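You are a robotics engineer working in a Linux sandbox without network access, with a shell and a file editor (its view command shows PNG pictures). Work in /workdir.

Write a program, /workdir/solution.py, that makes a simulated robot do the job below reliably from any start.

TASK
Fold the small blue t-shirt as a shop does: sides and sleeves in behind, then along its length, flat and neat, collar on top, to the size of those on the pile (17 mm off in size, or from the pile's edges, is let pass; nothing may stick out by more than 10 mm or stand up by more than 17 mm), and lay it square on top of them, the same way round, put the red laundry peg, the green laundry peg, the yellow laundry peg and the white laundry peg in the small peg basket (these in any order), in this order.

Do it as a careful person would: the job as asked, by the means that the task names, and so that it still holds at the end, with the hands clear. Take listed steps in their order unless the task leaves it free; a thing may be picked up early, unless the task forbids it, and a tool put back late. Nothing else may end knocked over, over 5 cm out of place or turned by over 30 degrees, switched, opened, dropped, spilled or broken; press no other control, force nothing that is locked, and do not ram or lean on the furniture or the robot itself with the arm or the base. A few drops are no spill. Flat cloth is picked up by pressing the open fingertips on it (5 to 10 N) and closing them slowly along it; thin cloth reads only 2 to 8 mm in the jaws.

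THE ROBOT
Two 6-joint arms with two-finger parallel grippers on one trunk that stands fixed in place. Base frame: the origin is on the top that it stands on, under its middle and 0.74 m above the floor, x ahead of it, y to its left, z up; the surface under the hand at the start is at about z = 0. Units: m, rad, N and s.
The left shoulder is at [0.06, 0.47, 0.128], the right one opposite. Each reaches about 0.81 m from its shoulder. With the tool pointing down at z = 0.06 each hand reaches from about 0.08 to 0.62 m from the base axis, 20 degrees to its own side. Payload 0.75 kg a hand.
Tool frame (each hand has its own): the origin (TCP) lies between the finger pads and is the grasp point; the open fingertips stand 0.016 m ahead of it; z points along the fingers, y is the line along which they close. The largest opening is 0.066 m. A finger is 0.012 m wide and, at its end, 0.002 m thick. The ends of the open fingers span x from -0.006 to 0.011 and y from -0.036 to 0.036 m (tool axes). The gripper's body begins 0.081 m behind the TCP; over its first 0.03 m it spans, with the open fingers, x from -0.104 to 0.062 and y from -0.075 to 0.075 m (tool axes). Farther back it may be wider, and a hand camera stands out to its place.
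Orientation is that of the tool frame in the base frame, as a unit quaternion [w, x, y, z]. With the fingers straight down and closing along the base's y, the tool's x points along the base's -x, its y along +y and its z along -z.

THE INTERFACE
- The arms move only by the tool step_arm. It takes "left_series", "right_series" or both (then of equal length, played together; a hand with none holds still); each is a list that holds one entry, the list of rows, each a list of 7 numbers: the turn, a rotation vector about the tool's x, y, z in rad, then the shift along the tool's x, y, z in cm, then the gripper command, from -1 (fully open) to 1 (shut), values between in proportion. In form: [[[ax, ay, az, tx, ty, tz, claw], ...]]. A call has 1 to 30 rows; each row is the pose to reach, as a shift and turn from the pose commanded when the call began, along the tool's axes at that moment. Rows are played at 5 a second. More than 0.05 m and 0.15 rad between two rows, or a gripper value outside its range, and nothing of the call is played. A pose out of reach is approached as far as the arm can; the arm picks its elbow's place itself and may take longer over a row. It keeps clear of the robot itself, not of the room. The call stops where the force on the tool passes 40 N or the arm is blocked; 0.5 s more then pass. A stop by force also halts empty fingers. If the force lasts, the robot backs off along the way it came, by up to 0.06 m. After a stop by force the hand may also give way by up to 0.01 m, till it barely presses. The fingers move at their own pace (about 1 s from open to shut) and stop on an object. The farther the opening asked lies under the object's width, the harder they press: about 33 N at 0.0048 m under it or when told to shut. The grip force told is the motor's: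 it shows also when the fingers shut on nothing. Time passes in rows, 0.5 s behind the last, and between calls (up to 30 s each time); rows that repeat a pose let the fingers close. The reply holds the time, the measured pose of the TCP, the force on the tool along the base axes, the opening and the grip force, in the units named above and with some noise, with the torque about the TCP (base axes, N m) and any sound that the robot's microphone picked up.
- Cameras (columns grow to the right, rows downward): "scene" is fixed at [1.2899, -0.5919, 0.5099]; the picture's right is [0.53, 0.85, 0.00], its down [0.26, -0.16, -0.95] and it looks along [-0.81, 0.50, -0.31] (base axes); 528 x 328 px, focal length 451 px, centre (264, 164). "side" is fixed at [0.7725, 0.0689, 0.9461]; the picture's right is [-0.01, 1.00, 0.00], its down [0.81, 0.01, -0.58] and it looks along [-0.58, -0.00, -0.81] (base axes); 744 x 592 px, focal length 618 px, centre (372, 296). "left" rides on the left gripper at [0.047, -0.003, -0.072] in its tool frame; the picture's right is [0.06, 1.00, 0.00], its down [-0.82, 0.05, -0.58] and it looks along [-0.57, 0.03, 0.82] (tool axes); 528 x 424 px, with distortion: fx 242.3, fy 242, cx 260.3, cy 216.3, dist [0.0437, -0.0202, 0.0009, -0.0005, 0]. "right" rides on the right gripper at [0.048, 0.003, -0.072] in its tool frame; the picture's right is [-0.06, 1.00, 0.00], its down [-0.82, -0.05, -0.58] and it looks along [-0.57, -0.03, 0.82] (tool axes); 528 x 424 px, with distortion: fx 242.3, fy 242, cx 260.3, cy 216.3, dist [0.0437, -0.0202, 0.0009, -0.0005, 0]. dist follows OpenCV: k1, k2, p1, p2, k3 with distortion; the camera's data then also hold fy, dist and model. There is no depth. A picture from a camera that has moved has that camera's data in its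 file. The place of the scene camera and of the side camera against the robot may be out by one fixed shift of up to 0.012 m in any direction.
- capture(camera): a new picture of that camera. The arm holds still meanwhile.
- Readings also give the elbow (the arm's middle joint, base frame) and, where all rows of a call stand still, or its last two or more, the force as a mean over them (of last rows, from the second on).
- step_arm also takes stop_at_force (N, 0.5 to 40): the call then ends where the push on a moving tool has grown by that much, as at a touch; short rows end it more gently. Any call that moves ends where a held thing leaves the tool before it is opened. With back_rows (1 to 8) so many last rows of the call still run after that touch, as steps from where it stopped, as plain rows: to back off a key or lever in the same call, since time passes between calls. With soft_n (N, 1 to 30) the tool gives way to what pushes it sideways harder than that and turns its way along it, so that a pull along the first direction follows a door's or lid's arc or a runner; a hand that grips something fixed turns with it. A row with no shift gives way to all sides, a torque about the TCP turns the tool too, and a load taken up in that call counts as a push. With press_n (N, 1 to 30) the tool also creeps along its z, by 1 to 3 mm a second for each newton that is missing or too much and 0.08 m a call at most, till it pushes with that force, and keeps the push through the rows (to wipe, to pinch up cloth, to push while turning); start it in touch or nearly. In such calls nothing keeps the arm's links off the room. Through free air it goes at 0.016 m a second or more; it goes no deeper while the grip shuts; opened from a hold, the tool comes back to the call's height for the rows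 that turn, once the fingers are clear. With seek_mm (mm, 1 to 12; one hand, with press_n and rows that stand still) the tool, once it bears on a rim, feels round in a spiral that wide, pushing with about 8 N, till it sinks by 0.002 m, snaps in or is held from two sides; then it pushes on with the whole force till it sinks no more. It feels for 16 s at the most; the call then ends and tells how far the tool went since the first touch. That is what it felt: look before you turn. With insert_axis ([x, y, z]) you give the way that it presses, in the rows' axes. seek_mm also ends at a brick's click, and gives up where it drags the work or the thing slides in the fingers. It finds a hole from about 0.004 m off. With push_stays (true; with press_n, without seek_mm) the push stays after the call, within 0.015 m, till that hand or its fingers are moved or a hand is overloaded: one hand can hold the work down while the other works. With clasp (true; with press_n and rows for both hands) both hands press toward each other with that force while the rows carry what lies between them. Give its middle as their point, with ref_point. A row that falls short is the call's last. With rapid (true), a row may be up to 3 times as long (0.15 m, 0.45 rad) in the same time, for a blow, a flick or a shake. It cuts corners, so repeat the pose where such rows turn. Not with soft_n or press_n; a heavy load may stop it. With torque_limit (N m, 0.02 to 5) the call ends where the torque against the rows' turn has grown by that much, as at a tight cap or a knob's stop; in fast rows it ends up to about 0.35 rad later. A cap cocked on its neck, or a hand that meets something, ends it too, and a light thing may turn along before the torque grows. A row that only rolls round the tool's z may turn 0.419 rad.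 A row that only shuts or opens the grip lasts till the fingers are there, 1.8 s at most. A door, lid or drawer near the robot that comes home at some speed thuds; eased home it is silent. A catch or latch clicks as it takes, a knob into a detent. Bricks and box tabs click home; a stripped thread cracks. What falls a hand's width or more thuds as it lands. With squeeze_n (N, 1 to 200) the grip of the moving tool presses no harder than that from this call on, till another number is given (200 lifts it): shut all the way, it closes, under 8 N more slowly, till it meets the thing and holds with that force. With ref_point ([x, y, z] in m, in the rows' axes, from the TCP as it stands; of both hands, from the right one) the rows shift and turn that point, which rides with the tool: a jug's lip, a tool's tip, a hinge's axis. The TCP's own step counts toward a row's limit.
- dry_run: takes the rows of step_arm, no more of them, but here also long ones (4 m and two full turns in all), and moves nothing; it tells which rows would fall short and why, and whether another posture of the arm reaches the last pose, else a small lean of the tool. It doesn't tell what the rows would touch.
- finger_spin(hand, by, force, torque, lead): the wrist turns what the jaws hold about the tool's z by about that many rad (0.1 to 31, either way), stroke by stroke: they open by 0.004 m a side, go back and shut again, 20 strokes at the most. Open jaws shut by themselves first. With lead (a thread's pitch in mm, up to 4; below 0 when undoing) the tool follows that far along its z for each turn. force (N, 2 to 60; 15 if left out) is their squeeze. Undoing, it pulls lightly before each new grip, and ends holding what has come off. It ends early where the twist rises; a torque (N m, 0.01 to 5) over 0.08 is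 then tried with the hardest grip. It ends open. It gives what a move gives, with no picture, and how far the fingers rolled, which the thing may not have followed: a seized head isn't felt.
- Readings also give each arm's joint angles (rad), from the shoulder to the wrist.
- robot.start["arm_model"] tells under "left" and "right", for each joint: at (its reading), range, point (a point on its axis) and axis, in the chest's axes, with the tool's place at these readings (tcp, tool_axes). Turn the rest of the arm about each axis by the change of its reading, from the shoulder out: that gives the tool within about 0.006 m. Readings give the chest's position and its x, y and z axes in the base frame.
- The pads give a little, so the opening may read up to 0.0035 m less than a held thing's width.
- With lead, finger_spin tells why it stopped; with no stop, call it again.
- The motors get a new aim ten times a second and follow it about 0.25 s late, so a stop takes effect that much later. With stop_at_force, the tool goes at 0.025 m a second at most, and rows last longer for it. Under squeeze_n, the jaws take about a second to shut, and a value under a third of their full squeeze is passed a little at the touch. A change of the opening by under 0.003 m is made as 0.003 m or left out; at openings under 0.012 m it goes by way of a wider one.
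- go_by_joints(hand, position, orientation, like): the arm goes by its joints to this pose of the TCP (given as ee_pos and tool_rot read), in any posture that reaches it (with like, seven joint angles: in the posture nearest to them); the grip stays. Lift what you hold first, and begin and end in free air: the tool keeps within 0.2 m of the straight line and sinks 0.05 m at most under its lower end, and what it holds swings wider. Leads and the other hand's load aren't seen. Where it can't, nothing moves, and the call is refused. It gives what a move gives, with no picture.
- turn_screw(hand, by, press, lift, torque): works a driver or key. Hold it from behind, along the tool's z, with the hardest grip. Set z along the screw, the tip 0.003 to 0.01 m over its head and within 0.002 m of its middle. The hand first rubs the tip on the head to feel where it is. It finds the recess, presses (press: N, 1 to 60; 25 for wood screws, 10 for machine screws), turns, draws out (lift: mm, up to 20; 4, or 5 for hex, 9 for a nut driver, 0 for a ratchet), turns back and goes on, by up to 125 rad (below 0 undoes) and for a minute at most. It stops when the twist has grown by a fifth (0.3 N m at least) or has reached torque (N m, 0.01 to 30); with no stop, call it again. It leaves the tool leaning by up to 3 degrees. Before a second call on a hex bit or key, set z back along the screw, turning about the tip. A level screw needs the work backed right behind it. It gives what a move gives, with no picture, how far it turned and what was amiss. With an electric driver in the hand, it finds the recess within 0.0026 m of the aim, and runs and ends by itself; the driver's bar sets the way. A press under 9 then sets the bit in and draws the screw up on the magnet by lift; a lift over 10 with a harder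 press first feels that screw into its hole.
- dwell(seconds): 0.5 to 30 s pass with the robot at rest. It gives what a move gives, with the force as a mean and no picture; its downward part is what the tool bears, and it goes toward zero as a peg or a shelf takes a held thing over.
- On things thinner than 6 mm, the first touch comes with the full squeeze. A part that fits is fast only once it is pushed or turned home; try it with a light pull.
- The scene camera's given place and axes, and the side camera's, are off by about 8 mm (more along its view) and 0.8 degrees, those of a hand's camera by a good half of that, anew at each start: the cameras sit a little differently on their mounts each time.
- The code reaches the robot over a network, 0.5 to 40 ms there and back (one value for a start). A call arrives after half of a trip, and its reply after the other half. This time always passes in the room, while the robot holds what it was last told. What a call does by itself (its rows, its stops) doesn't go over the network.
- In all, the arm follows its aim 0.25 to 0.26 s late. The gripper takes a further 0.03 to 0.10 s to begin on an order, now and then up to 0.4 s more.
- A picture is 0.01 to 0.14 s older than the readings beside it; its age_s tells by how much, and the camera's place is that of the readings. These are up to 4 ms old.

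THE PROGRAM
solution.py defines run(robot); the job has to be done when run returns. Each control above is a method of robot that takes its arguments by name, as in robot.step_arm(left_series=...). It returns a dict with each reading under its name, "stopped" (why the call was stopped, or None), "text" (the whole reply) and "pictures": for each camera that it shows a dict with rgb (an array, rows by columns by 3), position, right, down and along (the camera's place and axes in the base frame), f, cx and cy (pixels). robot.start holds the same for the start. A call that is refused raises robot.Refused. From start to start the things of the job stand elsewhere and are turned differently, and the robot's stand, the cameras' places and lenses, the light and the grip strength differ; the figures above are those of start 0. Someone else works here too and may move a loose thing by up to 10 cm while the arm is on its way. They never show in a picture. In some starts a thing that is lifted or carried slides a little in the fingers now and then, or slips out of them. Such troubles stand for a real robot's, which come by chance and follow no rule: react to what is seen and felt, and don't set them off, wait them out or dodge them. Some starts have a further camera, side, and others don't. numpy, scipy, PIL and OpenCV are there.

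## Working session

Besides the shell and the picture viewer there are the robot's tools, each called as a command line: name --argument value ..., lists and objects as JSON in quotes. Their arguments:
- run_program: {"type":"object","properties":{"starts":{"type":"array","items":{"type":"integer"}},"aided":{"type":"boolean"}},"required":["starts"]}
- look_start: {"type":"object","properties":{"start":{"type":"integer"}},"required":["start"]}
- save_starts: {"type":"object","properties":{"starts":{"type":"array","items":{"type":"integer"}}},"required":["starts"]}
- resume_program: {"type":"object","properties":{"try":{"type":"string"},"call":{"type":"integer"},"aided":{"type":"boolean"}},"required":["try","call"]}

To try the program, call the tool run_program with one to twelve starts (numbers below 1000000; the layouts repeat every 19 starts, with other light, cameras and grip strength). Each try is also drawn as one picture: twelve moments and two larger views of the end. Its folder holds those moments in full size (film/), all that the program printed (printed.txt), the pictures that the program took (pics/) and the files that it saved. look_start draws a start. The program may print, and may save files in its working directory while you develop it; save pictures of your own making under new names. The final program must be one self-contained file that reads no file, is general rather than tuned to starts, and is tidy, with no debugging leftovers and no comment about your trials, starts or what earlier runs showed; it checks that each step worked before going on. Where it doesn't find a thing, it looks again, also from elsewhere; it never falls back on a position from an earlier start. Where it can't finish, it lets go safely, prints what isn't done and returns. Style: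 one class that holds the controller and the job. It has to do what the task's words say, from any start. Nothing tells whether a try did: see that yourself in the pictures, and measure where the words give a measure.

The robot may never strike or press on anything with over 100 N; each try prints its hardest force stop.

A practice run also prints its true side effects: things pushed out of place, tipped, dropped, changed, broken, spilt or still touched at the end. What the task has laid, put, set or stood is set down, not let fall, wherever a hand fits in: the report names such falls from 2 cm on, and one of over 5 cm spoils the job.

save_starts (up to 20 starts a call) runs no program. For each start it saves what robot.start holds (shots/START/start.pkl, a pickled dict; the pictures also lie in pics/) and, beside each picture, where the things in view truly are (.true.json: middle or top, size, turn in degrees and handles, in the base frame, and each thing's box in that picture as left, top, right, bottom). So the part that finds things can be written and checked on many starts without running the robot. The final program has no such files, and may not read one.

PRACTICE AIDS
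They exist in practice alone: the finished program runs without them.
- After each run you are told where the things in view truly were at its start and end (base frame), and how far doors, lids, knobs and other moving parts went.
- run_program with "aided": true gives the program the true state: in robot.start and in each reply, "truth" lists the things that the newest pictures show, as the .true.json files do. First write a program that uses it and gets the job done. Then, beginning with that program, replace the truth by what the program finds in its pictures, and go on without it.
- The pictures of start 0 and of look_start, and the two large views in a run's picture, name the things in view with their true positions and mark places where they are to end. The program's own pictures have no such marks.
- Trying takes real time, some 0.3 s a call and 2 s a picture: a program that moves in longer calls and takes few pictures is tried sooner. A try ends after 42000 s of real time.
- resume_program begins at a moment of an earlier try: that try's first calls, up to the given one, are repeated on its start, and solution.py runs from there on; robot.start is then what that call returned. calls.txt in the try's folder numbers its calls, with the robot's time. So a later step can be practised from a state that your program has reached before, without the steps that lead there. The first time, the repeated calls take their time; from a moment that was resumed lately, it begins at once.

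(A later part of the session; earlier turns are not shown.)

View /workdir/runs/040_start176/film.png

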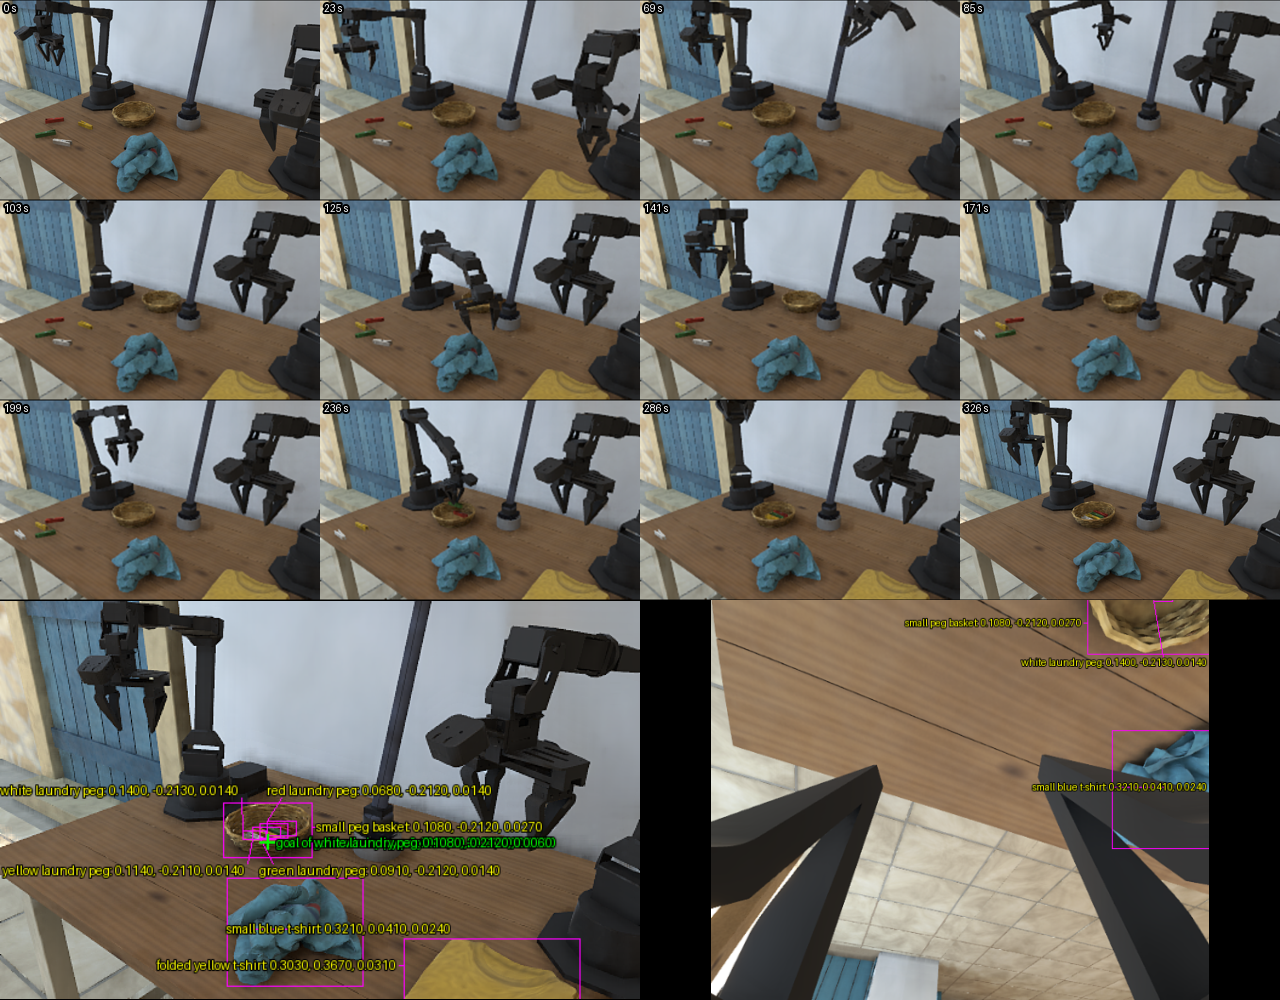

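```bash
cd /workdir; sed -n 1,420p solution.py
```

```text
"""Fold the blue t-shirt, lay it on the pile, then put the pegs in the basket."""

from collections import namedtuple
from contextlib import suppress
from itertools import zip_longest

import cv2
import numpy as np
from scipy import ndimage
from scipy.spatial.transform import Rotation as Rot

# The robot. Hand positions are those of the fingertips; angles are in degrees, joints in radians.
LEFT, RIGHT = "left", "right"
HANDS = (LEFT, RIGHT)
SIDE = {LEFT: 1, RIGHT: -1}
SHOULDER = {h: np.array([0.06, 0.47 * SIDE[h], 0.128]) for h in HANDS}
FINGERTIP = 0.016
UPPER_ARM, FOREARM, HAND_LENGTH = 0.306, 0.300, 0.1997 + FINGERTIP
FRICTION = np.array([0.004, 0.015, 0.008, 0.003, 0.004, 0.006])  # how far each joint trails
SAG = np.array([0, 0.008, 0.004, 0, 0.008, 0])
STIFFNESS = 2500  # N/m at the fingertips
FULL_OPENING = 0.066
MOST_ROLL = 125
MAST_RADIUS, FOOT_RADIUS = 0.03, 0.11
LENS = np.array([0.047, 0, -0.072 - FINGERTIP])  # the hand camera's place in the tool's axes
HAND_BALLS = np.array([[0, 0.055, -0.11, 0.026], [0, -0.055, -0.11, 0.026], [-0.075, 0, -0.115, 0.034],
                       [0.045, 0, -0.10, 0.02], [0, 0, -0.12, 0.04], [0, 0, -0.17, 0.04], [0, 0, -0.216, 0.04]])
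UP = np.array([0.0, 0.0, 1.0])
DOWN = Rot.from_matrix(np.diag([-1.0, 1.0, -1.0]))

# Poses for looking, as x, y, z, roll and outward lean of the left hand; the right hand mirrors them.
OVERLOOK = (0.27, 0.20, 0.44, 158, 44)
STAND_BY = (0.30, 0.36, 0.265, 0, 0)
TOUR = ((0.30, 0.22, 0.265, 0, 0), (0.25, 0.25, 0.175, -20, -12), (0.28, 0.18, 0.185, -80, 10),
        (0.33, 0.35, 0.285, -150, 20), (0.245, 0.175, 0.385, -158, 32), (0.36, 0.20, 0.185, -158, 10),
        (0.38, 0.42, 0.245, -60, 0), (0.30, 0.18, 0.285, 70, 10), (0.34, 0.15, 0.175, 100, 15),
        (0.255, 0.165, 0.225, 158, 35), (0.30, 0.34, 0.345, 158, 25), (0.245, 0.195, 0.405, 158, 32))

# The top view of the table: rows run along x, columns along y.
CELL = 0.0015
MAP_X = np.arange(-0.20, 0.68, CELL)
MAP_Y = np.arange(-0.66, 0.78, CELL)
WOOD = np.array([150.0, 110.0, 75.0])  # every picture is balanced so that the table has this colour
WICKER = np.array([153.0, 116.0, 66.0])

# The shirt, measured along it from the hem (s) and across it from its middle (t).
HALF_SHIRT = np.array([(0, 0.158), (0.26, 0.158), (0.25, 0.18), (0.335, 0.232), (0.39, 0.15), (0.436, 0.05)])
SHIRT = np.vstack([HALF_SHIRT, [(0.428, 0)], HALF_SHIRT[::-1] * (1, -1)])
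SHIRT_LENGTH = 0.436
PILE_SIZE, PILE_TOP, PILE_EDGE = np.array([0.229, 0.189]), 0.042, 0.033
MOST_OFF, MOST_OUT, MOST_UP = 0.015, 0.0095, 0.014  # what is let pass: off in size or place, out, up

# Spreading and folding it.
MOST_ROUNDS, MOST_MOVES = 6, 20
BITE, DEEPER = 0.021, 0.008  # how much of an edge a pinch takes, and how much more after a miss
FOLD_GRIPS, FOLD_LINES = np.array([0.028, 0.39]), np.array([0.088, 0.079])  # where the first side is folded
CREASE_GAP = 0.17  # between the side folds; their rounding adds to the width
TURN_GRIPS, SHOULDER_GRIP = np.array([0.045, 0.405]), (0.392, 0.066)
LENGTH_SLACK = 0.023  # what the rounding of the last fold takes from the length
FOLD_ARC = ((0.065, 0.08, 0.4), (0.22, 0.12, 0.65), (0.475, 0.13, 0.9),
            (0.755, 0.1, 1), (0.91, 0.06, 1), (1, 0.028, 1))  # share of the way, height, share of the lean

# Drawing it onto the pile.
SCOOP, SCOOP_LEAN, SCOOP_INSET, SCOOP_PIN = 0.026, 30, 0.036, 0.01
ALL_LAYERS = 0.00445  # the least that the jaws read on both halves of the folded shirt
DRAG_LAG, DRAG_SKEW, DRAG_SPREAD = 0.008, 0.4, 0.011  # how the shirt trails, swings and widens on the way
DRAG_ARC = ((0, 0.07), (0.12, 0.105), (0.3, 0.115), (0.5, 0.115),
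            (0.7, 0.1), (0.85, 0.08), (0.95, 0.068))  # share of the way, height

# Pushing the pile.
PUSH_MIDDLE, PUSH_DEPTH = np.array([-0.004, 0]), np.array([0.125, 0.093])  # where the fingertips meet it
PUSH_TURN = 300  # how far a push can turn it in a metre
PUSH_CLEARANCE, PUSH_RISE = 0.0025, 0.006  # the fingertips' height over the table, and how far they may ride up
PUSH_LEANS = (24, 28, 20, 32, 16, 36, 40, 44, 48, 12)

# Pegs and basket, and where they wait while the shirt needs the room.
PEG_LENGTH, PEG_WIDTH, PEG_TOP = 0.076, 0.016, 0.013
PEG_COLOURS = {"red": (0.88, -0.22), "green": (-0.3, -0.53), "yellow": (0.25, -0.92), "white": (0.06, -0.11)}
PEG_LIMIT = -0.372
BASKET_RADIUS, BASKET_TOP, BASKET_FLOOR = 0.093, 0.05, 0.006
BASKET_PARK, BASKET_LANE = np.array([-0.08, -0.21]), np.array([0.06, -0.21])


# The folded shirt as it is seen. Its frame's first axis runs from the collar to the fold.
Packet = namedtuple("Packet", "frame size holds heights sticks_out ledge print_up")


class Hitch(Exception):
    """A step has not worked; it may when tried again."""


class Spoilt(Hitch):
    """The folding has to start afresh."""


# ---------------------------------------------------------------- geometry

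def unit(v):
    return np.asarray(v, float) / max(np.linalg.norm(v), 1e-9)


def heading(v):
    return np.degrees(np.arctan2(v[1], v[0]))


def direction(degrees):
    return np.stack([np.cos(np.radians(degrees)), np.sin(np.radians(degrees))], -1)


def wrap(degrees, period=360):
    return (degrees + period / 2) % period - period / 2


def at(xy, z):
    return np.array([xy[0], xy[1], z], float)


def frame_of(origin, angle, mirror=1):
    """A frame on the table: its rows are the two axes and the origin."""
    return np.array([direction(angle), mirror * direction(angle + 90), origin])


def on(frame, s, t):
    return np.multiply.outer(s, frame[0]) + np.multiply.outer(t, frame[1]) + frame[2]


def local(frame, xy):
    return (xy - frame[2]) @ frame[:2].T


def corners(frame, size):
    return on(frame, *(np.array([[1, 1, -1, -1], [1, -1, -1, 1]]) * size[:, None] / 2))


def rotated(v, angle):
    return v @ frame_of((0, 0), angle)[:2]


def bearing(hand, p):
    """Heading of a point as seen from the hand's shoulder."""
    return heading(np.asarray(p[:2]) - SHOULDER[hand][:2])


def tool(yaw, lean=(0, 0)):
    """Fingers down and closing across `yaw`, then pointed aside by the vector `lean`."""
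    tilt = np.asarray(lean, float) @ [[0, -1, 0], [1, 0, 0]]
    return Rot.from_rotvec(tilt, degrees=True) * Rot.from_rotvec(np.multiply.outer(yaw, UP), degrees=True) * DOWN


def attitude(rot):
    """The yaw and the lean that `tool` makes this rotation from."""
    z = rot.apply(UP)
    lean = np.degrees(np.arccos(np.clip(-z[2], -1, 1))) * unit(z[:2])
    return (tool(0, lean).inv() * rot).as_rotvec(degrees=True)[2] * -1, lean


def stance_of(hand, p, rot):
    """Roll, outward lean and sideways lean against the arm's own plane."""
    own, (yaw, lean) = bearing(hand, p), attitude(rot)
    return np.array([wrap(yaw - own), *local(frame_of((0, 0), own), lean)])


def from_stance(hand, p, stance):
    own = bearing(hand, p)
    return tool(own + stance[0], on(frame_of((0, 0), own), stance[1], stance[2]))


def joints_of(hand, p, rot):
    """The six joint angles of one or many poses, and the wrist's distance from the shoulder."""
    w = p - HAND_LENGTH * rot.apply(UP) - SHOULDER[hand]
    span = np.linalg.norm(w, axis=-1)
    d = np.clip(span, 0.05, UPPER_ARM + FOREARM - 1e-4)
    waist, rise = np.arctan2(w[..., 1], w[..., 0]), np.arctan2(w[..., 2], np.hypot(w[..., 0], w[..., 1]))
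    upper = rise + np.arccos((d * d + UPPER_ARM ** 2 - FOREARM ** 2) / (2 * d * UPPER_ARM))
    fore = rise - np.arccos((d * d + FOREARM ** 2 - UPPER_ARM ** 2) / (2 * d * FOREARM))
    m = (Rot.from_euler("ZY", np.stack([waist, -fore], -1)).inv() * rot * Rot.from_euler("y", -np.pi / 2)).as_matrix()
    twist, roll = np.arctan2(m[..., 1, 0], -m[..., 2, 0]), np.arctan2(m[..., 0, 1], m[..., 0, 2])
    return np.stack([waist, upper, fore - upper, twist, np.arccos(np.clip(m[..., 0, 0], -1, 1)), roll], -1), span


def pose_of(hand, q):
    """The pose for one or many sets of joint angles."""
    waist, upper, elbow, twist, pitch, roll = np.asarray(q).T
    fore = upper + elbow
    r = UPPER_ARM * np.cos(upper) + FOREARM * np.cos(fore)
    z = UPPER_ARM * np.sin(upper) + FOREARM * np.sin(fore)
    rot = (Rot.from_euler("ZY", np.stack([waist, -fore], -1))
           * Rot.from_euler("XYX", np.stack([twist, pitch, roll], -1)) * Rot.from_euler("y", np.pi / 2))
    wrist = SHOULDER[hand] + np.stack([r * np.cos(waist), r * np.sin(waist), z], -1)
    return wrist + HAND_LENGTH * rot.apply(UP), rot


def offset_pose(hand, p, rot, offsets):
    """The pose that results when the joints are turned on by small offsets."""
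    q = joints_of(hand, p, rot)[0]
    moved, turned = pose_of(hand, q + offsets)
    return p + moved - pose_of(hand, q)[0], turned


def balls_of(p, rot):
    """Centres of the balls that stand for the hand's bulk."""
    return p + np.einsum("...ij,bj->...bi", rot.as_matrix(), HAND_BALLS[:, :3])


def strain(hand, p, rots):
    """By about how many metres poses exceed the arm's reach or come too near mast and table."""
    q, span = joints_of(hand, p, rots)
    balls, radii = balls_of(p, rots), HAND_BALLS[:, 3]
    wrist, shoulder = balls[..., -1, :2], SHOULDER[hand][:2]
    share = np.clip(-(wrist - shoulder) @ shoulder / ((wrist - shoulder) ** 2).sum(-1), 0, 1)
    excess = [span - 0.575, 0.22 - span, 0.1 * (0.3 - q[..., 4]), 0.1 * (q[..., 4] - 2.05),
              0.1 * (abs(q[..., 3]) - 1.35), 0.1 * (abs(q[..., 5]) - 2.5), 0.1 * (q[..., 1] - 2.2),
              (radii + MAST_RADIUS + 0.015 - np.hypot(balls[..., 0], balls[..., 1])).max(-1),
              0.045 + MAST_RADIUS - np.linalg.norm(shoulder + share[..., None] * (wrist - shoulder), axis=-1),
              (radii + np.where(balls[..., 0] - radii < 0.015, BASKET_TOP + 0.008, 0.002) - balls[..., 2]).max(-1)]
    return np.maximum(excess, 0).sum(0)


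def easy_pose(hand, p, yaw=None, lean=(0, 0)):
    """The pose at p nearest to the wanted yaw and lean that the arm can take."""
    p, own = np.asarray(p, float), bearing(hand, p)
    yaw = own + (0 if yaw is None else np.clip(wrap(yaw - own), -MOST_ROLL, MOST_ROLL))
    if not strain(hand, p, tool(yaw, lean)):
        return p, tool(yaw, lean)
    choices = np.meshgrid([0, -20, 20, -45, 45], np.arange(0, 91, 5), np.arange(0, 360, 20))
    turn, size, way = (a.ravel() for a in choices)
    rots = tool(np.clip(yaw + turn, own - MOST_ROLL, own + MOST_ROLL), lean + size[:, None] * direction(own + way))
    return p, rots[int(np.argmin(size + 1.2 * abs(turn) + 5000 * strain(hand, p, rots)))]


def eased(hand, p, rot):
    """A pose as it is, or leaned as far as the arm needs."""
    return easy_pose(hand, p, *attitude(rot)) if strain(hand, p, rot) else (p, rot)


def risen(hand, p, rot):
    """The pose of a hand that has been drawn back and up from the table."""
    return eased(hand, at(p - 0.05 * rot.apply(UP), 0.12), rot)


def level_pose(hand, spot, yaw, leeway, lean=0):
    """A pose that sets both fingertips level on a spot of the table, turned by no more than
    `leeway` from `yaw` and leaned about the closing line; None if the arm has none."""
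    turn, tilt = (a.ravel() for a in np.meshgrid(np.linspace(-leeway, leeway, 13), np.arange(-30, 51, 4)))
    rots = tool(yaw + turn, tilt[:, None] * direction(yaw + turn))
    excess = strain(hand, at(spot, 0.008), rots) + (abs(wrap(yaw + turn - bearing(hand, spot))) > MOST_ROLL)
    best = int(np.argmin(abs(tilt - lean) + abs(turn) + 1e5 * excess))
    return None if excess[best] else (touching(spot, rots[best]), rots[best])


def touching(spot, rot, z=0.0):
    """The hand's position when the fingertips' lowest edge lies on a spot."""
    edge = rot.apply([1, 0, 0])
    return at(spot, z) - edge * np.clip(0.0025 - 0.06 * edge[2], -0.006, 0.011)


def claw(opening):
    return float(np.clip(1 - 2 * opening / FULL_OPENING, -1, 1))


def viewpoint(hand, x, y, z, roll, lean):
    p = np.array([x, y * SIDE[hand], z])
    return p, from_stance(hand, p, (roll * SIDE[hand], lean, 0)), FULL_OPENING


def viewing_pose(hand, point, distance):
    """The pose in which the camera looks between the fingers at a point, as nearly from above as the arm can."""
    own = bearing(hand, point)
    for tilt in np.arange(0, 41, 4)[:, None] * direction(own):
        rot = tool(own + 140 * SIDE[hand], tilt) * Rot.from_euler("y", 50, degrees=True)
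        p = point - distance * tool(0, tilt).apply(UP) - rot.apply(LENS)
        if not strain(hand, p, rot):
            break
    return p, rot, FULL_OPENING


def rows_to(begin, step, speed, turn):
    """Rows from `begin` to the goals of one step, all hands arriving together."""
    end = {h: [old if new is None else new for old, new in zip_longest(begin[h], step.get(h, ()))] for h in begin}
    stances = {h: (stance_of(h, *begin[h][:2]), stance_of(h, *end[h][:2])) for h in begin}

    def between(h, f):
        p = begin[h][0] + f * (end[h][0] - begin[h][0])
        rot = from_stance(h, p, stances[h][0] + f * (stances[h][1] - stances[h][0]))
        return p, rot, begin[h][2] + f * (end[h][2] - begin[h][2]) if step.get("ramp") else end[h][2]

    length = max(np.linalg.norm(end[h][0] - begin[h][0]) for h in begin)
    count = max(step.get("rows", 1), int(np.ceil(length / speed - 0.01)))
    while True:
        rows = [{h: between(h, k / count) for h in begin} for k in range(count + 1)]
        widest = max((a[h][1].inv() * b[h][1]).magnitude() for h in begin for a, b in zip(rows, rows[1:]))
        if widest <= turn:
            return rows[1:]
        count = max(count + 1, int(count * widest / turn))


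def split(last, row, scale):
    """The row, in as many parts as the limit on a row's length asks for."""
    turns = {h: (last[h][1].inv() * row[h][1]).as_rotvec() for h in row}
    size = max(max(np.linalg.norm(row[h][0] - last[h][0]) / 0.047, np.linalg.norm(turns[h]) / 0.145) for h in row)
    count = max(1, int(np.ceil(size / scale)))
    return [{h: (last[h][0] + f * (row[h][0] - last[h][0]), last[h][1] * Rot.from_rotvec(f * turns[h]), row[h][2])
             for h in row} for f in np.arange(1, count + 1) / count]


def fit_lag(senses, lags):
    """For each joint, the part of its lag that goes with the sense of its last move, and the steady part."""
    return np.array([np.linalg.solve([[s @ s + 1, s.sum()], [s.sum(), len(s) + 1]], [s @ d, d.sum()])
                     for s, d in zip(senses, lags)]).T


def steady_turn(frame, shift, turn, shares):
    """Frames along the arc that shifts a frame and turns it by an angle."""
    return [frame_of(frame[2] + f * rotated(shift, (f - 1) * turn / 2), heading(frame[0]) + f * turn) for f in shares]


def push_plan(pile, goal, way, steer):
    """The frames that a push along `way`, one of the pile's own axes, takes it through toward a goal,
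    and the point to push at. The pile goes as it heads, so it is steered, by up to `steer` degrees."""
    onward, aside = local(frame_of(pile[2], heading(way @ goal[:2])), goal[2])
    angle, wanted, length = wrap(heading(pile[0]) - heading(goal[0])), 0, onward
    if steer and onward > 0.1 and abs(aside - onward * np.radians(angle) / 2) > 0.008:
        length = min(onward / 2, 0.12)
        limit = min(steer, PUSH_TURN * (onward - length))
        wanted = np.clip((2 * np.degrees(aside) - length * angle) / onward, -limit, limit)
    length = np.clip(length, min(abs(wanted - angle) / PUSH_TURN, 0.03) + 0.001, 0.16)
    turn = np.clip(wanted - angle, -PUSH_TURN * length, PUSH_TURN * length)
    course = rotated(way, heading(pile[0]) + turn / 2)
    point = PUSH_MIDDLE - PUSH_DEPTH * way - 0.0064 * np.radians(turn) / length * rotated(way, 90)
    return steady_turn(pile, length * course, turn, np.linspace(0, 1, 2 + int(length / 0.025))), point


def pushing_poses(hand, frames, point, way, flip):
    """The hand's poses for a push, from just before the pile and as far as the arm can follow.
    It keeps one lean, since a joint that turns back would make the fingertips jump."""
    spots = [on(frames[0], *(point - 0.028 * way))] + [on(frame, *point) for frame in frames]
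    aheads = [way @ frame[:2] for frame in frames[:1] + frames]
    rots = [tool(np.full(len(PUSH_LEANS), heading(ahead) + flip), np.outer(PUSH_LEANS, ahead)) for ahead in aheads]
    reach = np.cumprod([strain(hand, at(spot, 0.008), rot) == 0 for spot, rot in zip(spots, rots)], 0).sum(0)
    lean = int(np.argmax(reach))
    return [(at(spot, touching(spot, rot[lean])[2]), rot[lean]) for spot, rot in zip(spots, rots)][:reach[lean]]


def bar(middle, angle):
    """Points along a peg."""
    return middle + np.linspace(-0.5, 0.5, 9)[:, None] * PEG_LENGTH * direction(angle)


def free_place(bars, front):
    """A place and heading at the table's right end that keeps a finger's room from these pegs."""
    for y, angle, margin in ((-0.475, 90, 0.03), (-0.395, 0, 0.055)):
        for x in np.arange(0.26, front - margin, 0.005):
            spot = np.array([x, y])
            if np.linalg.norm(bar(spot, angle)[:, None] - np.vstack(bars), axis=2).min() > 0.035:
                return spot, angle
    raise Hitch("there is no room to lay a peg aside")


def peg_pose(spot, angle):
    """The right hand's pose for taking a peg."""
    own = bearing(RIGHT, spot)
    yaw = own + wrap(angle - own, 180)
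    p, rot = easy_pose(RIGHT, at(spot, 0.005), yaw)
    return p + 0.012 * abs(rot.apply([0, 1, 0])[2]) * UP, rot


def turned_to(spot, rot, angle):
    """The right hand's rotation turned about the upright by an angle, or by half a turn
    more or less where that suits the arm better."""
    rots = Rot.from_rotvec(np.outer(angle + np.array([0, 180]), UP), degrees=True) * rot
    p = at(spot, 0.02)
    return rots[int(np.argmin(abs(joints_of(RIGHT, p, rots)[0][:, 5]) + 100 * strain(RIGHT, p, rots)))]


# ------------------------------------------------------------------ cameras

def project(view, points):
    """Pixel coordinates of points; those behind or far beside the camera land outside."""
    c = (points - view["position"].astype(np.float32)) @ view["axes"].astype(np.float32)
    x, y = (c[..., i] / np.maximum(c[..., 2], 1e-3) for i in (0, 1))
    k1, k2, p1, p2, k3 = map(float, view["dist"])
    r2 = np.minimum(x * x + y * y, 2.5)
    gain = 1 + r2 * (k1 + r2 * (k2 + r2 * k3))
    u = x * gain + 2 * p1 * x * y + p2 * (r2 + 2 * x * x)
    v = y * gain + p1 * (r2 + 2 * y * y) + 2 * p2 * x * y
    return np.stack([view["cx"] - 0.5 + view["f"] * u, view["cy"] - 0.5 + view["fy"] * v], -1).astype(np.float32)


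def grid(xs, ys, z):
    x, y = np.meshgrid(xs.astype(np.float32), ys.astype(np.float32), indexing="ij")
    return np.stack([x, y, np.full_like(x, z)], -1)


def top_view(view, z=0.0, xs=MAP_X, ys=MAP_Y):
    """A picture laid on the plane at height z, and the cells of it that the fingers leave clear."""
    uv = project(view, grid(xs, ys, z))
    picture, clear = (cv2.remap(view[layer], uv, None, cv2.INTER_LINEAR) for layer in ("rgb", "clear"))
    return picture, clear > 250


def mosaic(views, z):
    """One top view from many, each cell from the views that are nearest to it."""
    points, total, weight = grid(MAP_X, MAP_Y, z), 0.0, 1e-12
    for view in views:
        picture, seen = top_view(view, z)
        ray = view["position"].astype(np.float32) - points
        w = seen * (0.4 * ray[..., 2] / (ray ** 2).sum(-1)) ** 6
        total, weight = total + w[..., None] * picture, weight + w
    return np.where(weight[..., None] > 1e-9, total / weight[..., None], WOOD).astype(np.uint8)


def place_of(rows, cols):
    """Table coordinates of cells of the top view."""
    return np.stack([MAP_X[0] + CELL * np.asarray(rows), MAP_Y[0] + CELL * np.asarray(cols)], -1)


def points_of(mask):
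    return place_of(*np.nonzero(mask))
```

```bash
cd /workdir; sed -n 420,830p solution.py
```

```text
def value_at(image, xy):
    cells = (np.asarray(xy) - (MAP_X[0], MAP_Y[0])) / CELL
    return ndimage.map_coordinates(image, np.moveaxis(cells, -1, 0), order=1, mode="nearest")


def disc(radius):
    n = 2 * max(int(round(radius / CELL)), 1) + 1
    return cv2.getStructuringElement(cv2.MORPH_ELLIPSE, (n, n))


def grown(mask, radius):
    """A mask widened by a radius, or narrowed by a negative one."""
    return (cv2.dilate if radius > 0 else cv2.erode)(mask.astype(np.uint8), disc(abs(radius))) > 0


def largest(mask):
    count, labels, stats, _ = cv2.connectedComponentsWithStats(mask.astype(np.uint8))
    return labels == 1 + np.argmax(stats[1:, cv2.CC_STAT_AREA]) if count > 1 else mask


def near(xy, radius):
    return (MAP_X[:, None] - xy[0]) ** 2 + (MAP_Y - xy[1]) ** 2 < radius ** 2


# ------------------------------------------------------------------- colour

def chroma(rgb, blur=0.0):
    """Red and blue against green, as logarithms; the light's strength drops out of them."""
    rgb = np.asarray(rgb, np.float32)
    light = np.log((cv2.GaussianBlur(rgb, (0, 0), blur) if blur else rgb) + 3)
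    return light[..., [0, 2]] - light[..., 1:2]


def is_wood(rgb):
    return (np.linalg.norm(chroma(rgb, 1.5) - chroma(WOOD), axis=-1) < 0.13) & (rgb[..., 0] > 35)


def is_blue(rgb):
    """The blue shirt, with the red of its print."""
    red, blue = np.moveaxis(chroma(rgb, 1.0), -1, 0)
    cloth = (red < 0) & grown(grown((red < -0.15) & (blue > -0.2), -0.003), 0.009)
    return cloth | grown(grown((red > 0.65) & (blue > -0.15), -0.003), 0.006)


def is_yellow(rgb):
    red, blue = np.moveaxis(chroma(rgb, 1.0), -1, 0)
    return grown(grown((red + blue < -0.35) & (red > -0.1) & (rgb[..., 0] > 110), -0.004), 0.004)


def texture(rgb):
    """A picture's fine pattern, with even contrast."""
    light = np.log(rgb.astype(np.float32) + 8)
    fine = cv2.GaussianBlur(light, (0, 0), 0.7) - cv2.GaussianBlur(light, (0, 0), 4)
    return fine / np.sqrt(cv2.GaussianBlur((fine * fine).sum(-1), (0, 0), 4) + 1e-4)[..., None]


def table_pixels(view):
    picture, seen = top_view(view, 0, np.arange(0.08, 0.46, 0.006), np.arange(-0.5, 0.6, 0.006))
    return picture[seen].astype(np.float32)


def colour_cast(views):
    """The gains that give the table, the commonest colour in one camera's views, its own colour."""
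    pixels = np.vstack([table_pixels(view) for view in views])
    tints = chroma(pixels)
    common = np.median(tints, 0)
    for radius in (0.3, 0.2, 0.1, 0.1):
        close = np.linalg.norm(tints - common, axis=1) < radius
        common = np.median(tints[close], 0)
    return WOOD / np.median(pixels[close], 0)


def balanced(view, gains):
    """The view with colour cast and exposure evened out."""
    pixels = table_pixels(view) * gains
    wood = pixels[np.linalg.norm(chroma(pixels) - chroma(WOOD), axis=1) < 0.12]
    exposure = WOOD[1] / np.median(wood[:, 1]) if len(wood) > 100 else 1
    return dict(view, rgb=np.clip(view["rgb"] * gains * exposure, 0, 255).astype(np.uint8))


def clear_of_fingers(views):
    """The part of a hand camera's picture that the open fingers do not hide."""
    light = np.percentile([view["rgb"].max(2) for view in views], 70, axis=0)
    dark = (light < 0.62 * np.percentile(light, 75)).astype(np.uint8)
    fingers = cv2.morphologyEx(dark, cv2.MORPH_OPEN, np.ones((3, 3)))
    return 255 * (cv2.dilate(fingers, np.ones((9, 9))) == 0).astype(np.uint8)


# -------------------------------------------------------------- calibration

def table_features(view):
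    """Keypoints of a view's top view: where they seem to lie, their descriptors,
    and whether they are on bare table."""
    picture, seen = top_view(view)
    bare = grown(is_wood(picture), -0.012)
    grey = cv2.cvtColor(picture, cv2.COLOR_RGB2GRAY)
    sift = cv2.SIFT_create(contrastThreshold=0.008, edgeThreshold=12)
    detected = sift.detect(grey, grown(seen, -0.009).astype(np.uint8))
    found = {(round(k.pt[0]), round(k.pt[1])): k for k in detected if k.size > 2.5}
    best = sorted(found.values(), key=lambda k: -k.response)[:900]
    keys, marks = sift.compute(grey, [cv2.KeyPoint(*k.pt, k.size, 0, k.response, k.octave) for k in best])
    if marks is None:
        return np.zeros((0, 2)), np.zeros((0, 128)), np.zeros(0, bool)
    cols, rows = np.array([k.pt for k in keys]).T - 0.25
    marks = np.sqrt(marks / np.maximum(marks.sum(1, keepdims=True), 1))
    return place_of(rows, cols), marks, bare[rows.astype(int), cols.astype(int)]


def match_views(views, gate):
    """Spots seen in two views: (view, view, on bare table) and the two camera-frame rays."""
    features = [table_features(v) for v in views]
    rays = [(np.c_[xy, np.zeros(len(xy))] - v["position"]) @ v["axes"] for v, (xy, *_) in zip(views, features)]
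    pairs, seen = [], []
    for i, (xy_i, marks_i, bare) in enumerate(features):
        for j, (xy_j, marks_j, _) in enumerate(features[:i]):
            if min(len(xy_i), len(xy_j)) < 5:
                continue
            alike = marks_i @ marks_j.T * (np.linalg.norm(xy_i[:, None] - xy_j, axis=2) < gate)
            a, b = np.arange(len(xy_i)), alike.argmax(1)
            second, first = np.sort(alike, 1)[:, -2:].T
            good = (alike.argmax(0)[b] == a) & (first > 0.88) & (1 - first < 0.6 * (1 - second))
            spread = {tuple(np.floor(xy_i[k] / 0.025)): k for k in a[good][np.argsort(first[good])]}
            if len(spread) >= 4:
                pairs += [(i, j, bare[k]) for k in spread.values()]
                seen += [(unit(rays[i][k]), unit(rays[j][b[k]])) for k in spread.values()]
    return np.array(pairs), np.array(seen)


def fit_arms(views, pairs, rays, start, scales):
    """Joint offsets and camera mount errors (12 numbers an arm) that make the views agree."""
    prior = np.tile([0.025, 0.025, 0.025, 0.07, 0.04, 0.05] + [0.004] * 3 + [0.007] * 3, 2)
    own = {h: [i for i, v in enumerate(views) if v["hand"] == h] for h in HANDS}
    q = np.array([v["joints"] for v in views])
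    lens = np.array([v["lens"] for v in views])
    mount = np.array([v["mount"] for v in views])
    i, j, bare = pairs.T

    def sight_lines(x):
        centre, axes = np.zeros((len(views), 3)), np.zeros((len(views), 3, 3))
        for h, e in zip(HANDS, x.reshape(2, 12)):
            p, rot = pose_of(h, q[own[h]] + e[:6])
            centre[own[h]] = p + rot.apply(lens[own[h]] + e[6:9])
            axes[own[h]] = (rot * Rot.from_rotvec(e[9:])).as_matrix() @ mount[own[h]]
        a, b = np.einsum("nij,nj->ni", axes[i], rays[:, 0]), np.einsum("nij,nj->ni", axes[j], rays[:, 1])
        return centre[i], a, centre[j], b

    def misfit(x, flat):
        ca, a, cb, b = sight_lines(x)
        base = ca - cb
        lever = np.sqrt((np.cross(a, base) ** 2 + np.cross(b, base) ** 2).sum(1) + 1e-12)
        skew = (np.cross(a, b) * base).sum(1) / lever
        on_table = ca - a * ca[:, 2:] / a[:, 2:] - cb
        slip = on_table / np.linalg.norm(on_table, axis=1, keepdims=True) - b
        return np.r_[skew / 0.003, slip[flat, :2].ravel() / 0.005]

    x = start.copy()
    for scale in scales:
        ca, a, cb, b = sight_lines(x)
        gap = np.linalg.norm(ca - a * ca[:, 2:] / a[:, 2:] - cb + b * cb[:, 2:] / b[:, 2:], axis=1)
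        flat = np.flatnonzero((gap < 0.002 * scale) & (bare > 0))
        r = misfit(x, flat)
        jac = np.stack([(misfit(x + 1e-6 * e, flat) - r) / 1e-6 for e in np.eye(24)], 1)
        w = 0.1 / (1 + (r / scale) ** 2)
        x -= np.linalg.solve(jac.T @ (jac * w[:, None]) + np.diag(prior ** -2), jac.T @ (w * r) + x / prior ** 2)
    return x, float(np.median(np.abs(misfit(x, flat)[:len(pairs)])))


# ----------------------------------------------------------- finding things

def front_edge(picture):
    """The x at which the table ends."""
    table = largest(grown(is_wood(picture), -0.003))[:, abs(MAP_Y) < 0.3]
    return float(np.median(MAP_X[len(MAP_X) - 1 - np.argmax(table[::-1], 0)])) + 0.003


def silhouette(views, z, test, region):
    """The largest patch in a region that passes a colour test in every view that sees it."""
    mask, known = region.copy(), False
    for view in views:
        picture, seen = top_view(view, z)
        mask &= ndimage.binary_fill_holes(test(picture) & seen) | ~seen
        known = known | seen
    return ndimage.binary_fill_holes(largest(grown(grown(mask & known, 0.004), -0.004)))


def area(mask):
    return mask.sum() * CELL ** 2


def narrowed(low, high):
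    """The shirt's outline with what lies beyond two lines along it folded in."""
    loop = np.vstack([SHIRT, SHIRT[:1]])
    edge = np.vstack([np.linspace(a, b, 2 + int(np.linalg.norm(b - a) / 0.002))[:-1] for a, b in zip(loop, loop[1:])])
    kept = edge[(edge[:, 1] >= low) & (edge[:, 1] <= high)]
    loop = np.vstack([kept, kept[:1]])
    along = np.r_[0, np.cumsum(np.linalg.norm(np.diff(loop, axis=0), axis=1))]
    return np.stack([np.interp(np.arange(0, along[-1], 0.008), along, loop[:, i]) for i in (0, 1)], 1)


OUTLINE, HALF_FOLDED = narrowed(-1, 1), narrowed(-0.091, 1)
BODY, OPEN_SIDE = abs(OUTLINE[:, 1]) < 0.159, HALF_FOLDED[:, 1] > -0.06
# The pairs of corners that the shirt can be spread by, each with the edge that joins them.
HOLDS = [(SHIRT[[0, -1]], OUTLINE[:, 0] < 0.002),
         (SHIRT[[0, 3]], (OUTLINE[:, 1] > 0.157) & (OUTLINE[:, 0] < 0.336)),
         (SHIRT[[-1, -4]], (OUTLINE[:, 1] < -0.157) & (OUTLINE[:, 0] < 0.336))]


def fit_outline(mask, outline, firm, front, mirrors=(1,)):
    """The frame in which most of an outline, above all its firm part, lies on a mask's edge, and
    how far each of its points misses that edge (NaN beyond the table, where cloth hangs down)."""
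    step, half, middle = 3 * CELL, 66, np.array([SHIRT_LENGTH / 2, 0])
    coarse = cv2.blur(np.where(MAP_X[:, None] > front, 0.5, mask).astype(np.float32), (3, 3))[::3, ::3]
    found = []
    for mirror in mirrors:
        for angle in range(0, 360, 5):
            shape = np.zeros((2 * half + 1, 2 * half + 1), np.float32)
            cells = on(frame_of((0, 0), angle, mirror), *(outline - middle).T) / step + half
            cv2.fillPoly(shape, [np.round(16 * cells[:, ::-1]).astype(np.int32)], 1, shift=4)
            inner, outer = shape - cv2.erode(shape, disc(3 * CELL)), cv2.dilate(shape, disc(3 * CELL)) - shape
            kernel = inner / inner.sum() - outer / outer.sum() + 0.3 * shape / shape.sum()
            _, score, _, (col, row) = cv2.minMaxLoc(cv2.filter2D(coarse, -1, kernel, borderType=cv2.BORDER_CONSTANT))
            found.append((score, *place_of(3 * row, 3 * col), angle, mirror))
    *pose, mirror = max(found)[1:]
    distance = CELL * (ndimage.distance_transform_edt(~mask) - ndimage.distance_transform_edt(mask))

    def misses(pose):
        return value_at(distance, on(frame_of(pose[:2], pose[2], mirror), *(outline - middle).T))

    pose = np.array(pose)
    on_table = on(frame_of(pose[:2], pose[2], mirror), *(outline - middle).T)[:, 0] < front - 0.005
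    nudges = np.diag([0.002, 0.002, 0.5])
    for scale in (0.012, 0.008, 0.005, 0.004, 0.004, 0.004):
        miss = misses(pose)
        slope = np.stack([(misses(pose + d) - misses(pose - d)) / (2 * d.sum()) for d in nudges], 1)
        weight = on_table * np.where(firm, 1, 0.3) / (1 + (miss / scale) ** 2)
        pose -= np.linalg.lstsq(slope * weight[:, None], miss * weight, rcond=None)[0]
    frame = frame_of(pose[:2], pose[2], mirror)
    frame[2] = on(frame, *-middle)
    return frame, np.where(on_table, misses(pose), np.nan)


def agreement(misses, part=True, tolerance=0.009):
    """The share of a part of a fitted outline that lies on the cloth's edge."""
    chosen = misses[part & ~np.isnan(misses)]
    return float(np.mean(abs(chosen) < tolerance)) if len(chosen) else 0.0


def half_folded(mask, front, leeway=1.0):
    """The frame of a shirt that lies flat with its near side folded over, or None."""
    frame, misses = fit_outline(mask, HALF_FOLDED, OPEN_SIDE, front, (1, -1))
    fold = misses[(HALF_FOLDED[:, 1] < -0.083) & (abs(HALF_FOLDED[:, 0] - 0.19) < 0.17)]
    flat = agreement(misses, OPEN_SIDE, 0.012 * leeway) > 0.78 and frame[1][0] > 0.8
    return frame if flat and abs(fold).max() < 0.022 * leeway and np.ptp(fold) < 0.028 * leeway else None


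def edge_toward(points, start, way, band=0.004):
    """Where the cloth ends on the line from a point along a direction."""
    s, t = local(frame_of(start, heading(way)), points).T
    if not (abs(t) < band).any():
        raise Hitch("the cloth is not where it was expected")
    return start + unit(way) * s[abs(t) < band].max()


def tip_toward(points, way):
    """The cloth's farthest tip in a direction, and the way it points."""
    close = points[np.linalg.norm(points - points[np.argmax(points @ way)], axis=1) < 0.04]
    tip = close[np.argsort(close @ way)[-12:]].mean(0)
    return tip, unit(tip - points[np.linalg.norm(points - tip, axis=1) < 0.045].mean(0))


def bluntness(points, tip):
    """The share of a circle round a tip that the cloth fills."""
    return (np.linalg.norm(points - tip, axis=1) < 0.045).sum() * CELL ** 2 / (np.pi * 0.045 ** 2)


def front_tips(points):
    """The tips that have hung free while the cloth was laid out, the sharpest and foremost first."""
    tips = [tip_toward(points, way) for way in direction(np.arange(-70, 71, 10))]
    tips = [(tip, side) for tip, side in tips if tip[0] > points[:, 0].min() + 0.13]
    return sorted(tips, key=lambda found: 0.4 * bluntness(points, found[0]) - found[0][0])


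def free_corners(frame, misses, points):
    """The holds whose two corners are seen lying free: their marks, tips and the ways these point.
    Cloth that has been stretched lies askew, so the corners may be well off the fitted outline."""
    middle = on(frame, SHIRT_LENGTH / 2, 0)
    for marks, edge in HOLDS:
        places, sleeved = on(frame, *marks.T), marks[1, 0] > 0
        close = [points[np.linalg.norm(points - place, axis=1) < 0.11] for place in places]
        telling = np.linalg.norm(OUTLINE - marks[1], axis=1) < 0.11 if sleeved else edge
        if min(map(len, close)) < 150 or agreement(misses, telling, 0.02) < 0.75 or agreement(misses, edge, 0.04) < 0.7:
            continue
        tips, sides = np.stack([tip_toward(c, unit(place - middle)) for c, place in zip(close, places)], 1)
        length = np.linalg.norm(tips[0] - tips[1]) / np.linalg.norm(marks[0] - marks[1])
        sharp = max(bluntness(points, tip) for tip in tips) < 0.42
        if sharp and np.linalg.norm(tips - places, axis=1).max() < 0.09 and 0.88 < length < 1.08:
            yield marks, tips, sides


def box_of(points, angle, leeway=45):
    """The tightest rectangle round points that heads about along an angle:
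    a frame at its middle, and its length and width."""
    def limits(turn):
        return np.percentile(local(frame_of((0, 0), turn), points[::3]), [1, 99], axis=0)

    angle = min(angle + np.arange(-leeway, leeway + 0.1, 0.5), key=lambda turn: np.prod(np.diff(limits(turn), axis=0)))
    frame = frame_of((0, 0), angle)
    low, high = np.percentile(local(frame, points), [0.05, 99.95], axis=0)
    return frame_of(on(frame, *(low + high) / 2), angle), high - low + CELL


def midline(points, frame, along):
    """A frame turned and shifted onto the line midway between the two sides of points, at places along it."""
    sides = [[edge_toward(points, on(frame, s, 0), out) for s in along] for out in (frame[1], -frame[1])]
    slope, offset = np.polyfit(*local(frame, np.mean(sides, 0)).T, 1)
    return frame_of(on(frame, 0, offset), heading(frame[0]) + np.degrees(slope))


def rectangle_of(points, angle):
    """Like `box_of`, for something nearly square: it heads along the line midway between its sides."""
    frame, size = box_of(points, angle)
    return box_of(points, heading(midline(points, frame, np.linspace(-0.3, 0.4, 15) * size[0])[0]), 0)


def print_on(views, mask, z):
    """The places inside a mask that show the red and orange of a shirt's print."""
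    picture = mosaic(views, z)
    warm = (chroma(picture, 1.0)[..., 0] > 0.2) & (picture[..., 0] > 120)
    return points_of(warm & ~is_wood(picture) & grown(mask, -0.008))


def relief(views, middle, floor):
    """Heights of the top view's cells round a spot, found by where the views agree."""
    rows, cols = (np.flatnonzero(abs(axis - c) < 0.16) for axis, c in zip((MAP_X, MAP_Y), middle))
    levels, misfits = floor + np.arange(-0.003, 0.06, 0.0015), []
    for z in levels:
        pictures, seen = zip(*(top_view(view, z, MAP_X[rows], MAP_Y[cols]) for view in views))
        grain, seen = np.array([texture(p) for p in pictures]), np.array([grown(s, -0.008) for s in seen])[..., None]
        count = seen.sum(0)
        scatter = ((grain - (grain * seen).sum(0) / np.maximum(count, 1)) ** 2 * seen).sum(0) / np.maximum(count - 1, 1)
        misfits.append(cv2.GaussianBlur(np.where(count[..., 0] > 1, scatter.sum(-1), 1), (0, 0), 4))
    heights = np.full((len(MAP_X), len(MAP_Y)), np.nan)
    best = levels[cv2.medianBlur(np.argmin(misfits, 0).astype(np.uint8), 9)]
    sure = (np.min(misfits, 0) < 0.45) & (best - ndimage.minimum_filter(best, 7) < 0.008)
    heights[np.ix_(rows, cols)] = np.where(sure, best, np.nan)
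    return heights


def ledge_of(points, frame, size):
    """How far the folded shirt's lower half shows beside the upper: the step in its side where the hem ends."""
    starts = on(frame, np.arange(0.025, 0.083, 0.003) - size[0] / 2, 0)
    sides = np.array([[edge_toward(points, p, out, 0.002) @ out for p in starts] for out in (frame[1], -frame[1])])
    return (sides[:, 3:] - sides[:, :-3]).max()


def measure_packet(views, mask, floor, angle):
    """Measure the folded shirt in a mask, which heads about along an angle."""
    points = points_of(mask)
    frame, size = rectangle_of(points, angle)
    sticks_out = 0
    for out, half in ((frame[0], size[1] / 2), (frame[1], size[0] / 2), (-frame[1], size[0] / 2)):
        starts = frame[2] + np.outer(np.linspace(-0.6, 0.6, 13) * half, rotated(out, 90))
        edge = [edge_toward(points, start, out) @ out for start in starts]
        sticks_out = max(sticks_out, (points @ out).max() - np.median(edge))
    heights = np.where(grown(mask, -0.012), relief(views, frame[2], floor), np.nan)
    printed = local(frame, print_on(views, mask, floor + 0.025))
    near_fold = on(frame, size[0] / 2 - SCOOP_INSET, 0)
    holds = {h: local(frame, edge_toward(points, near_fold, SIDE[h] * frame[1])) for h in HANDS}
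    print_up = len(printed) > 200 and printed[:, 0].mean() > 0
    return Packet(frame, size, holds, heights, sticks_out, ledge_of(points, frame, size), print_up)


def faults_of(packet, pile=None):
    """What is amiss with a folded shirt, and with the way it lies on a pile; empty if nothing is."""
    spread, off = DRAG_SPREAD, 0
    if pile is not None:
        spread = 0
        off = abs(local(pile, corners(packet.frame, packet.size)) - corners(frame_of((0, 0), 0), PILE_SIZE)).max()
    checks = {"it is not of the pile's size": (abs(packet.size + (0, spread) - PILE_SIZE) > MOST_OFF).any(),
              "something sticks out": packet.sticks_out > MOST_OUT,
              "its halves are not in line": packet.ledge > MOST_OUT + spread,
              "something stands up": np.nanmax(packet.heights) - np.nanmedian(packet.heights) > MOST_UP,
              "its front is not on top": not packet.print_up,
              "it is not square on the pile": off > MOST_OFF}
    return ", ".join(fault for fault, found in checks.items() if found)


def find_peg(picture, colour, region, ground=WOOD):
    """Middle and heading of the bar of a peg's colour that stands out best in a region, or None."""
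    tint, own = chroma(picture, 0.7) - chroma(ground), np.array(PEG_COLOURS[colour]) - chroma(ground)
    share = tint @ own / (own @ own)
    stray = np.linalg.norm(tint - share[..., None] * own, axis=-1)
    alike = np.clip(2 * share - 0.4, 0, 1) * (stray < 0.06 + 0.3 * share * np.linalg.norm(own))
    alike *= picture.max(-1) > (135 if colour == "white" else 50)
    coarse, best = cv2.blur(alike.astype(np.float32), (2, 2))[::2, ::2], (0.22, None)
    offsets = 2 * CELL * np.stack(np.mgrid[-20:21, -20:21], -1)
    for angle in range(0, 180, 10):
        s, t = np.moveaxis(abs(local(frame_of((0, 0), angle), offsets)), -1, 0)
        body = (s < PEG_LENGTH / 2) & (t < PEG_WIDTH / 2)
        around = (s < PEG_LENGTH / 2 + 0.018) & (t < 0.03) & ((s > PEG_LENGTH / 2 + 0.006) | (t > 0.015))
        score = cv2.filter2D(coarse, -1, (body / body.sum() - 2.5 * around / around.sum()).astype(np.float32))
        _, top, _, (col, row) = cv2.minMaxLoc(score * region[::2, ::2])
        if top > best[0]:
            best = top, frame_of(place_of(2 * row, 2 * col), angle)
    if best[1] is None:
        return None
    points = points_of(alike > 0.4)
    points = points[(abs(local(best[1], points)) < (PEG_LENGTH / 2 + 0.012, 0.017)).all(1)]
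    axis = np.linalg.eigh(np.cov(points.T))[1][:, 1]
    along = (points - points.mean(0)) @ axis
```

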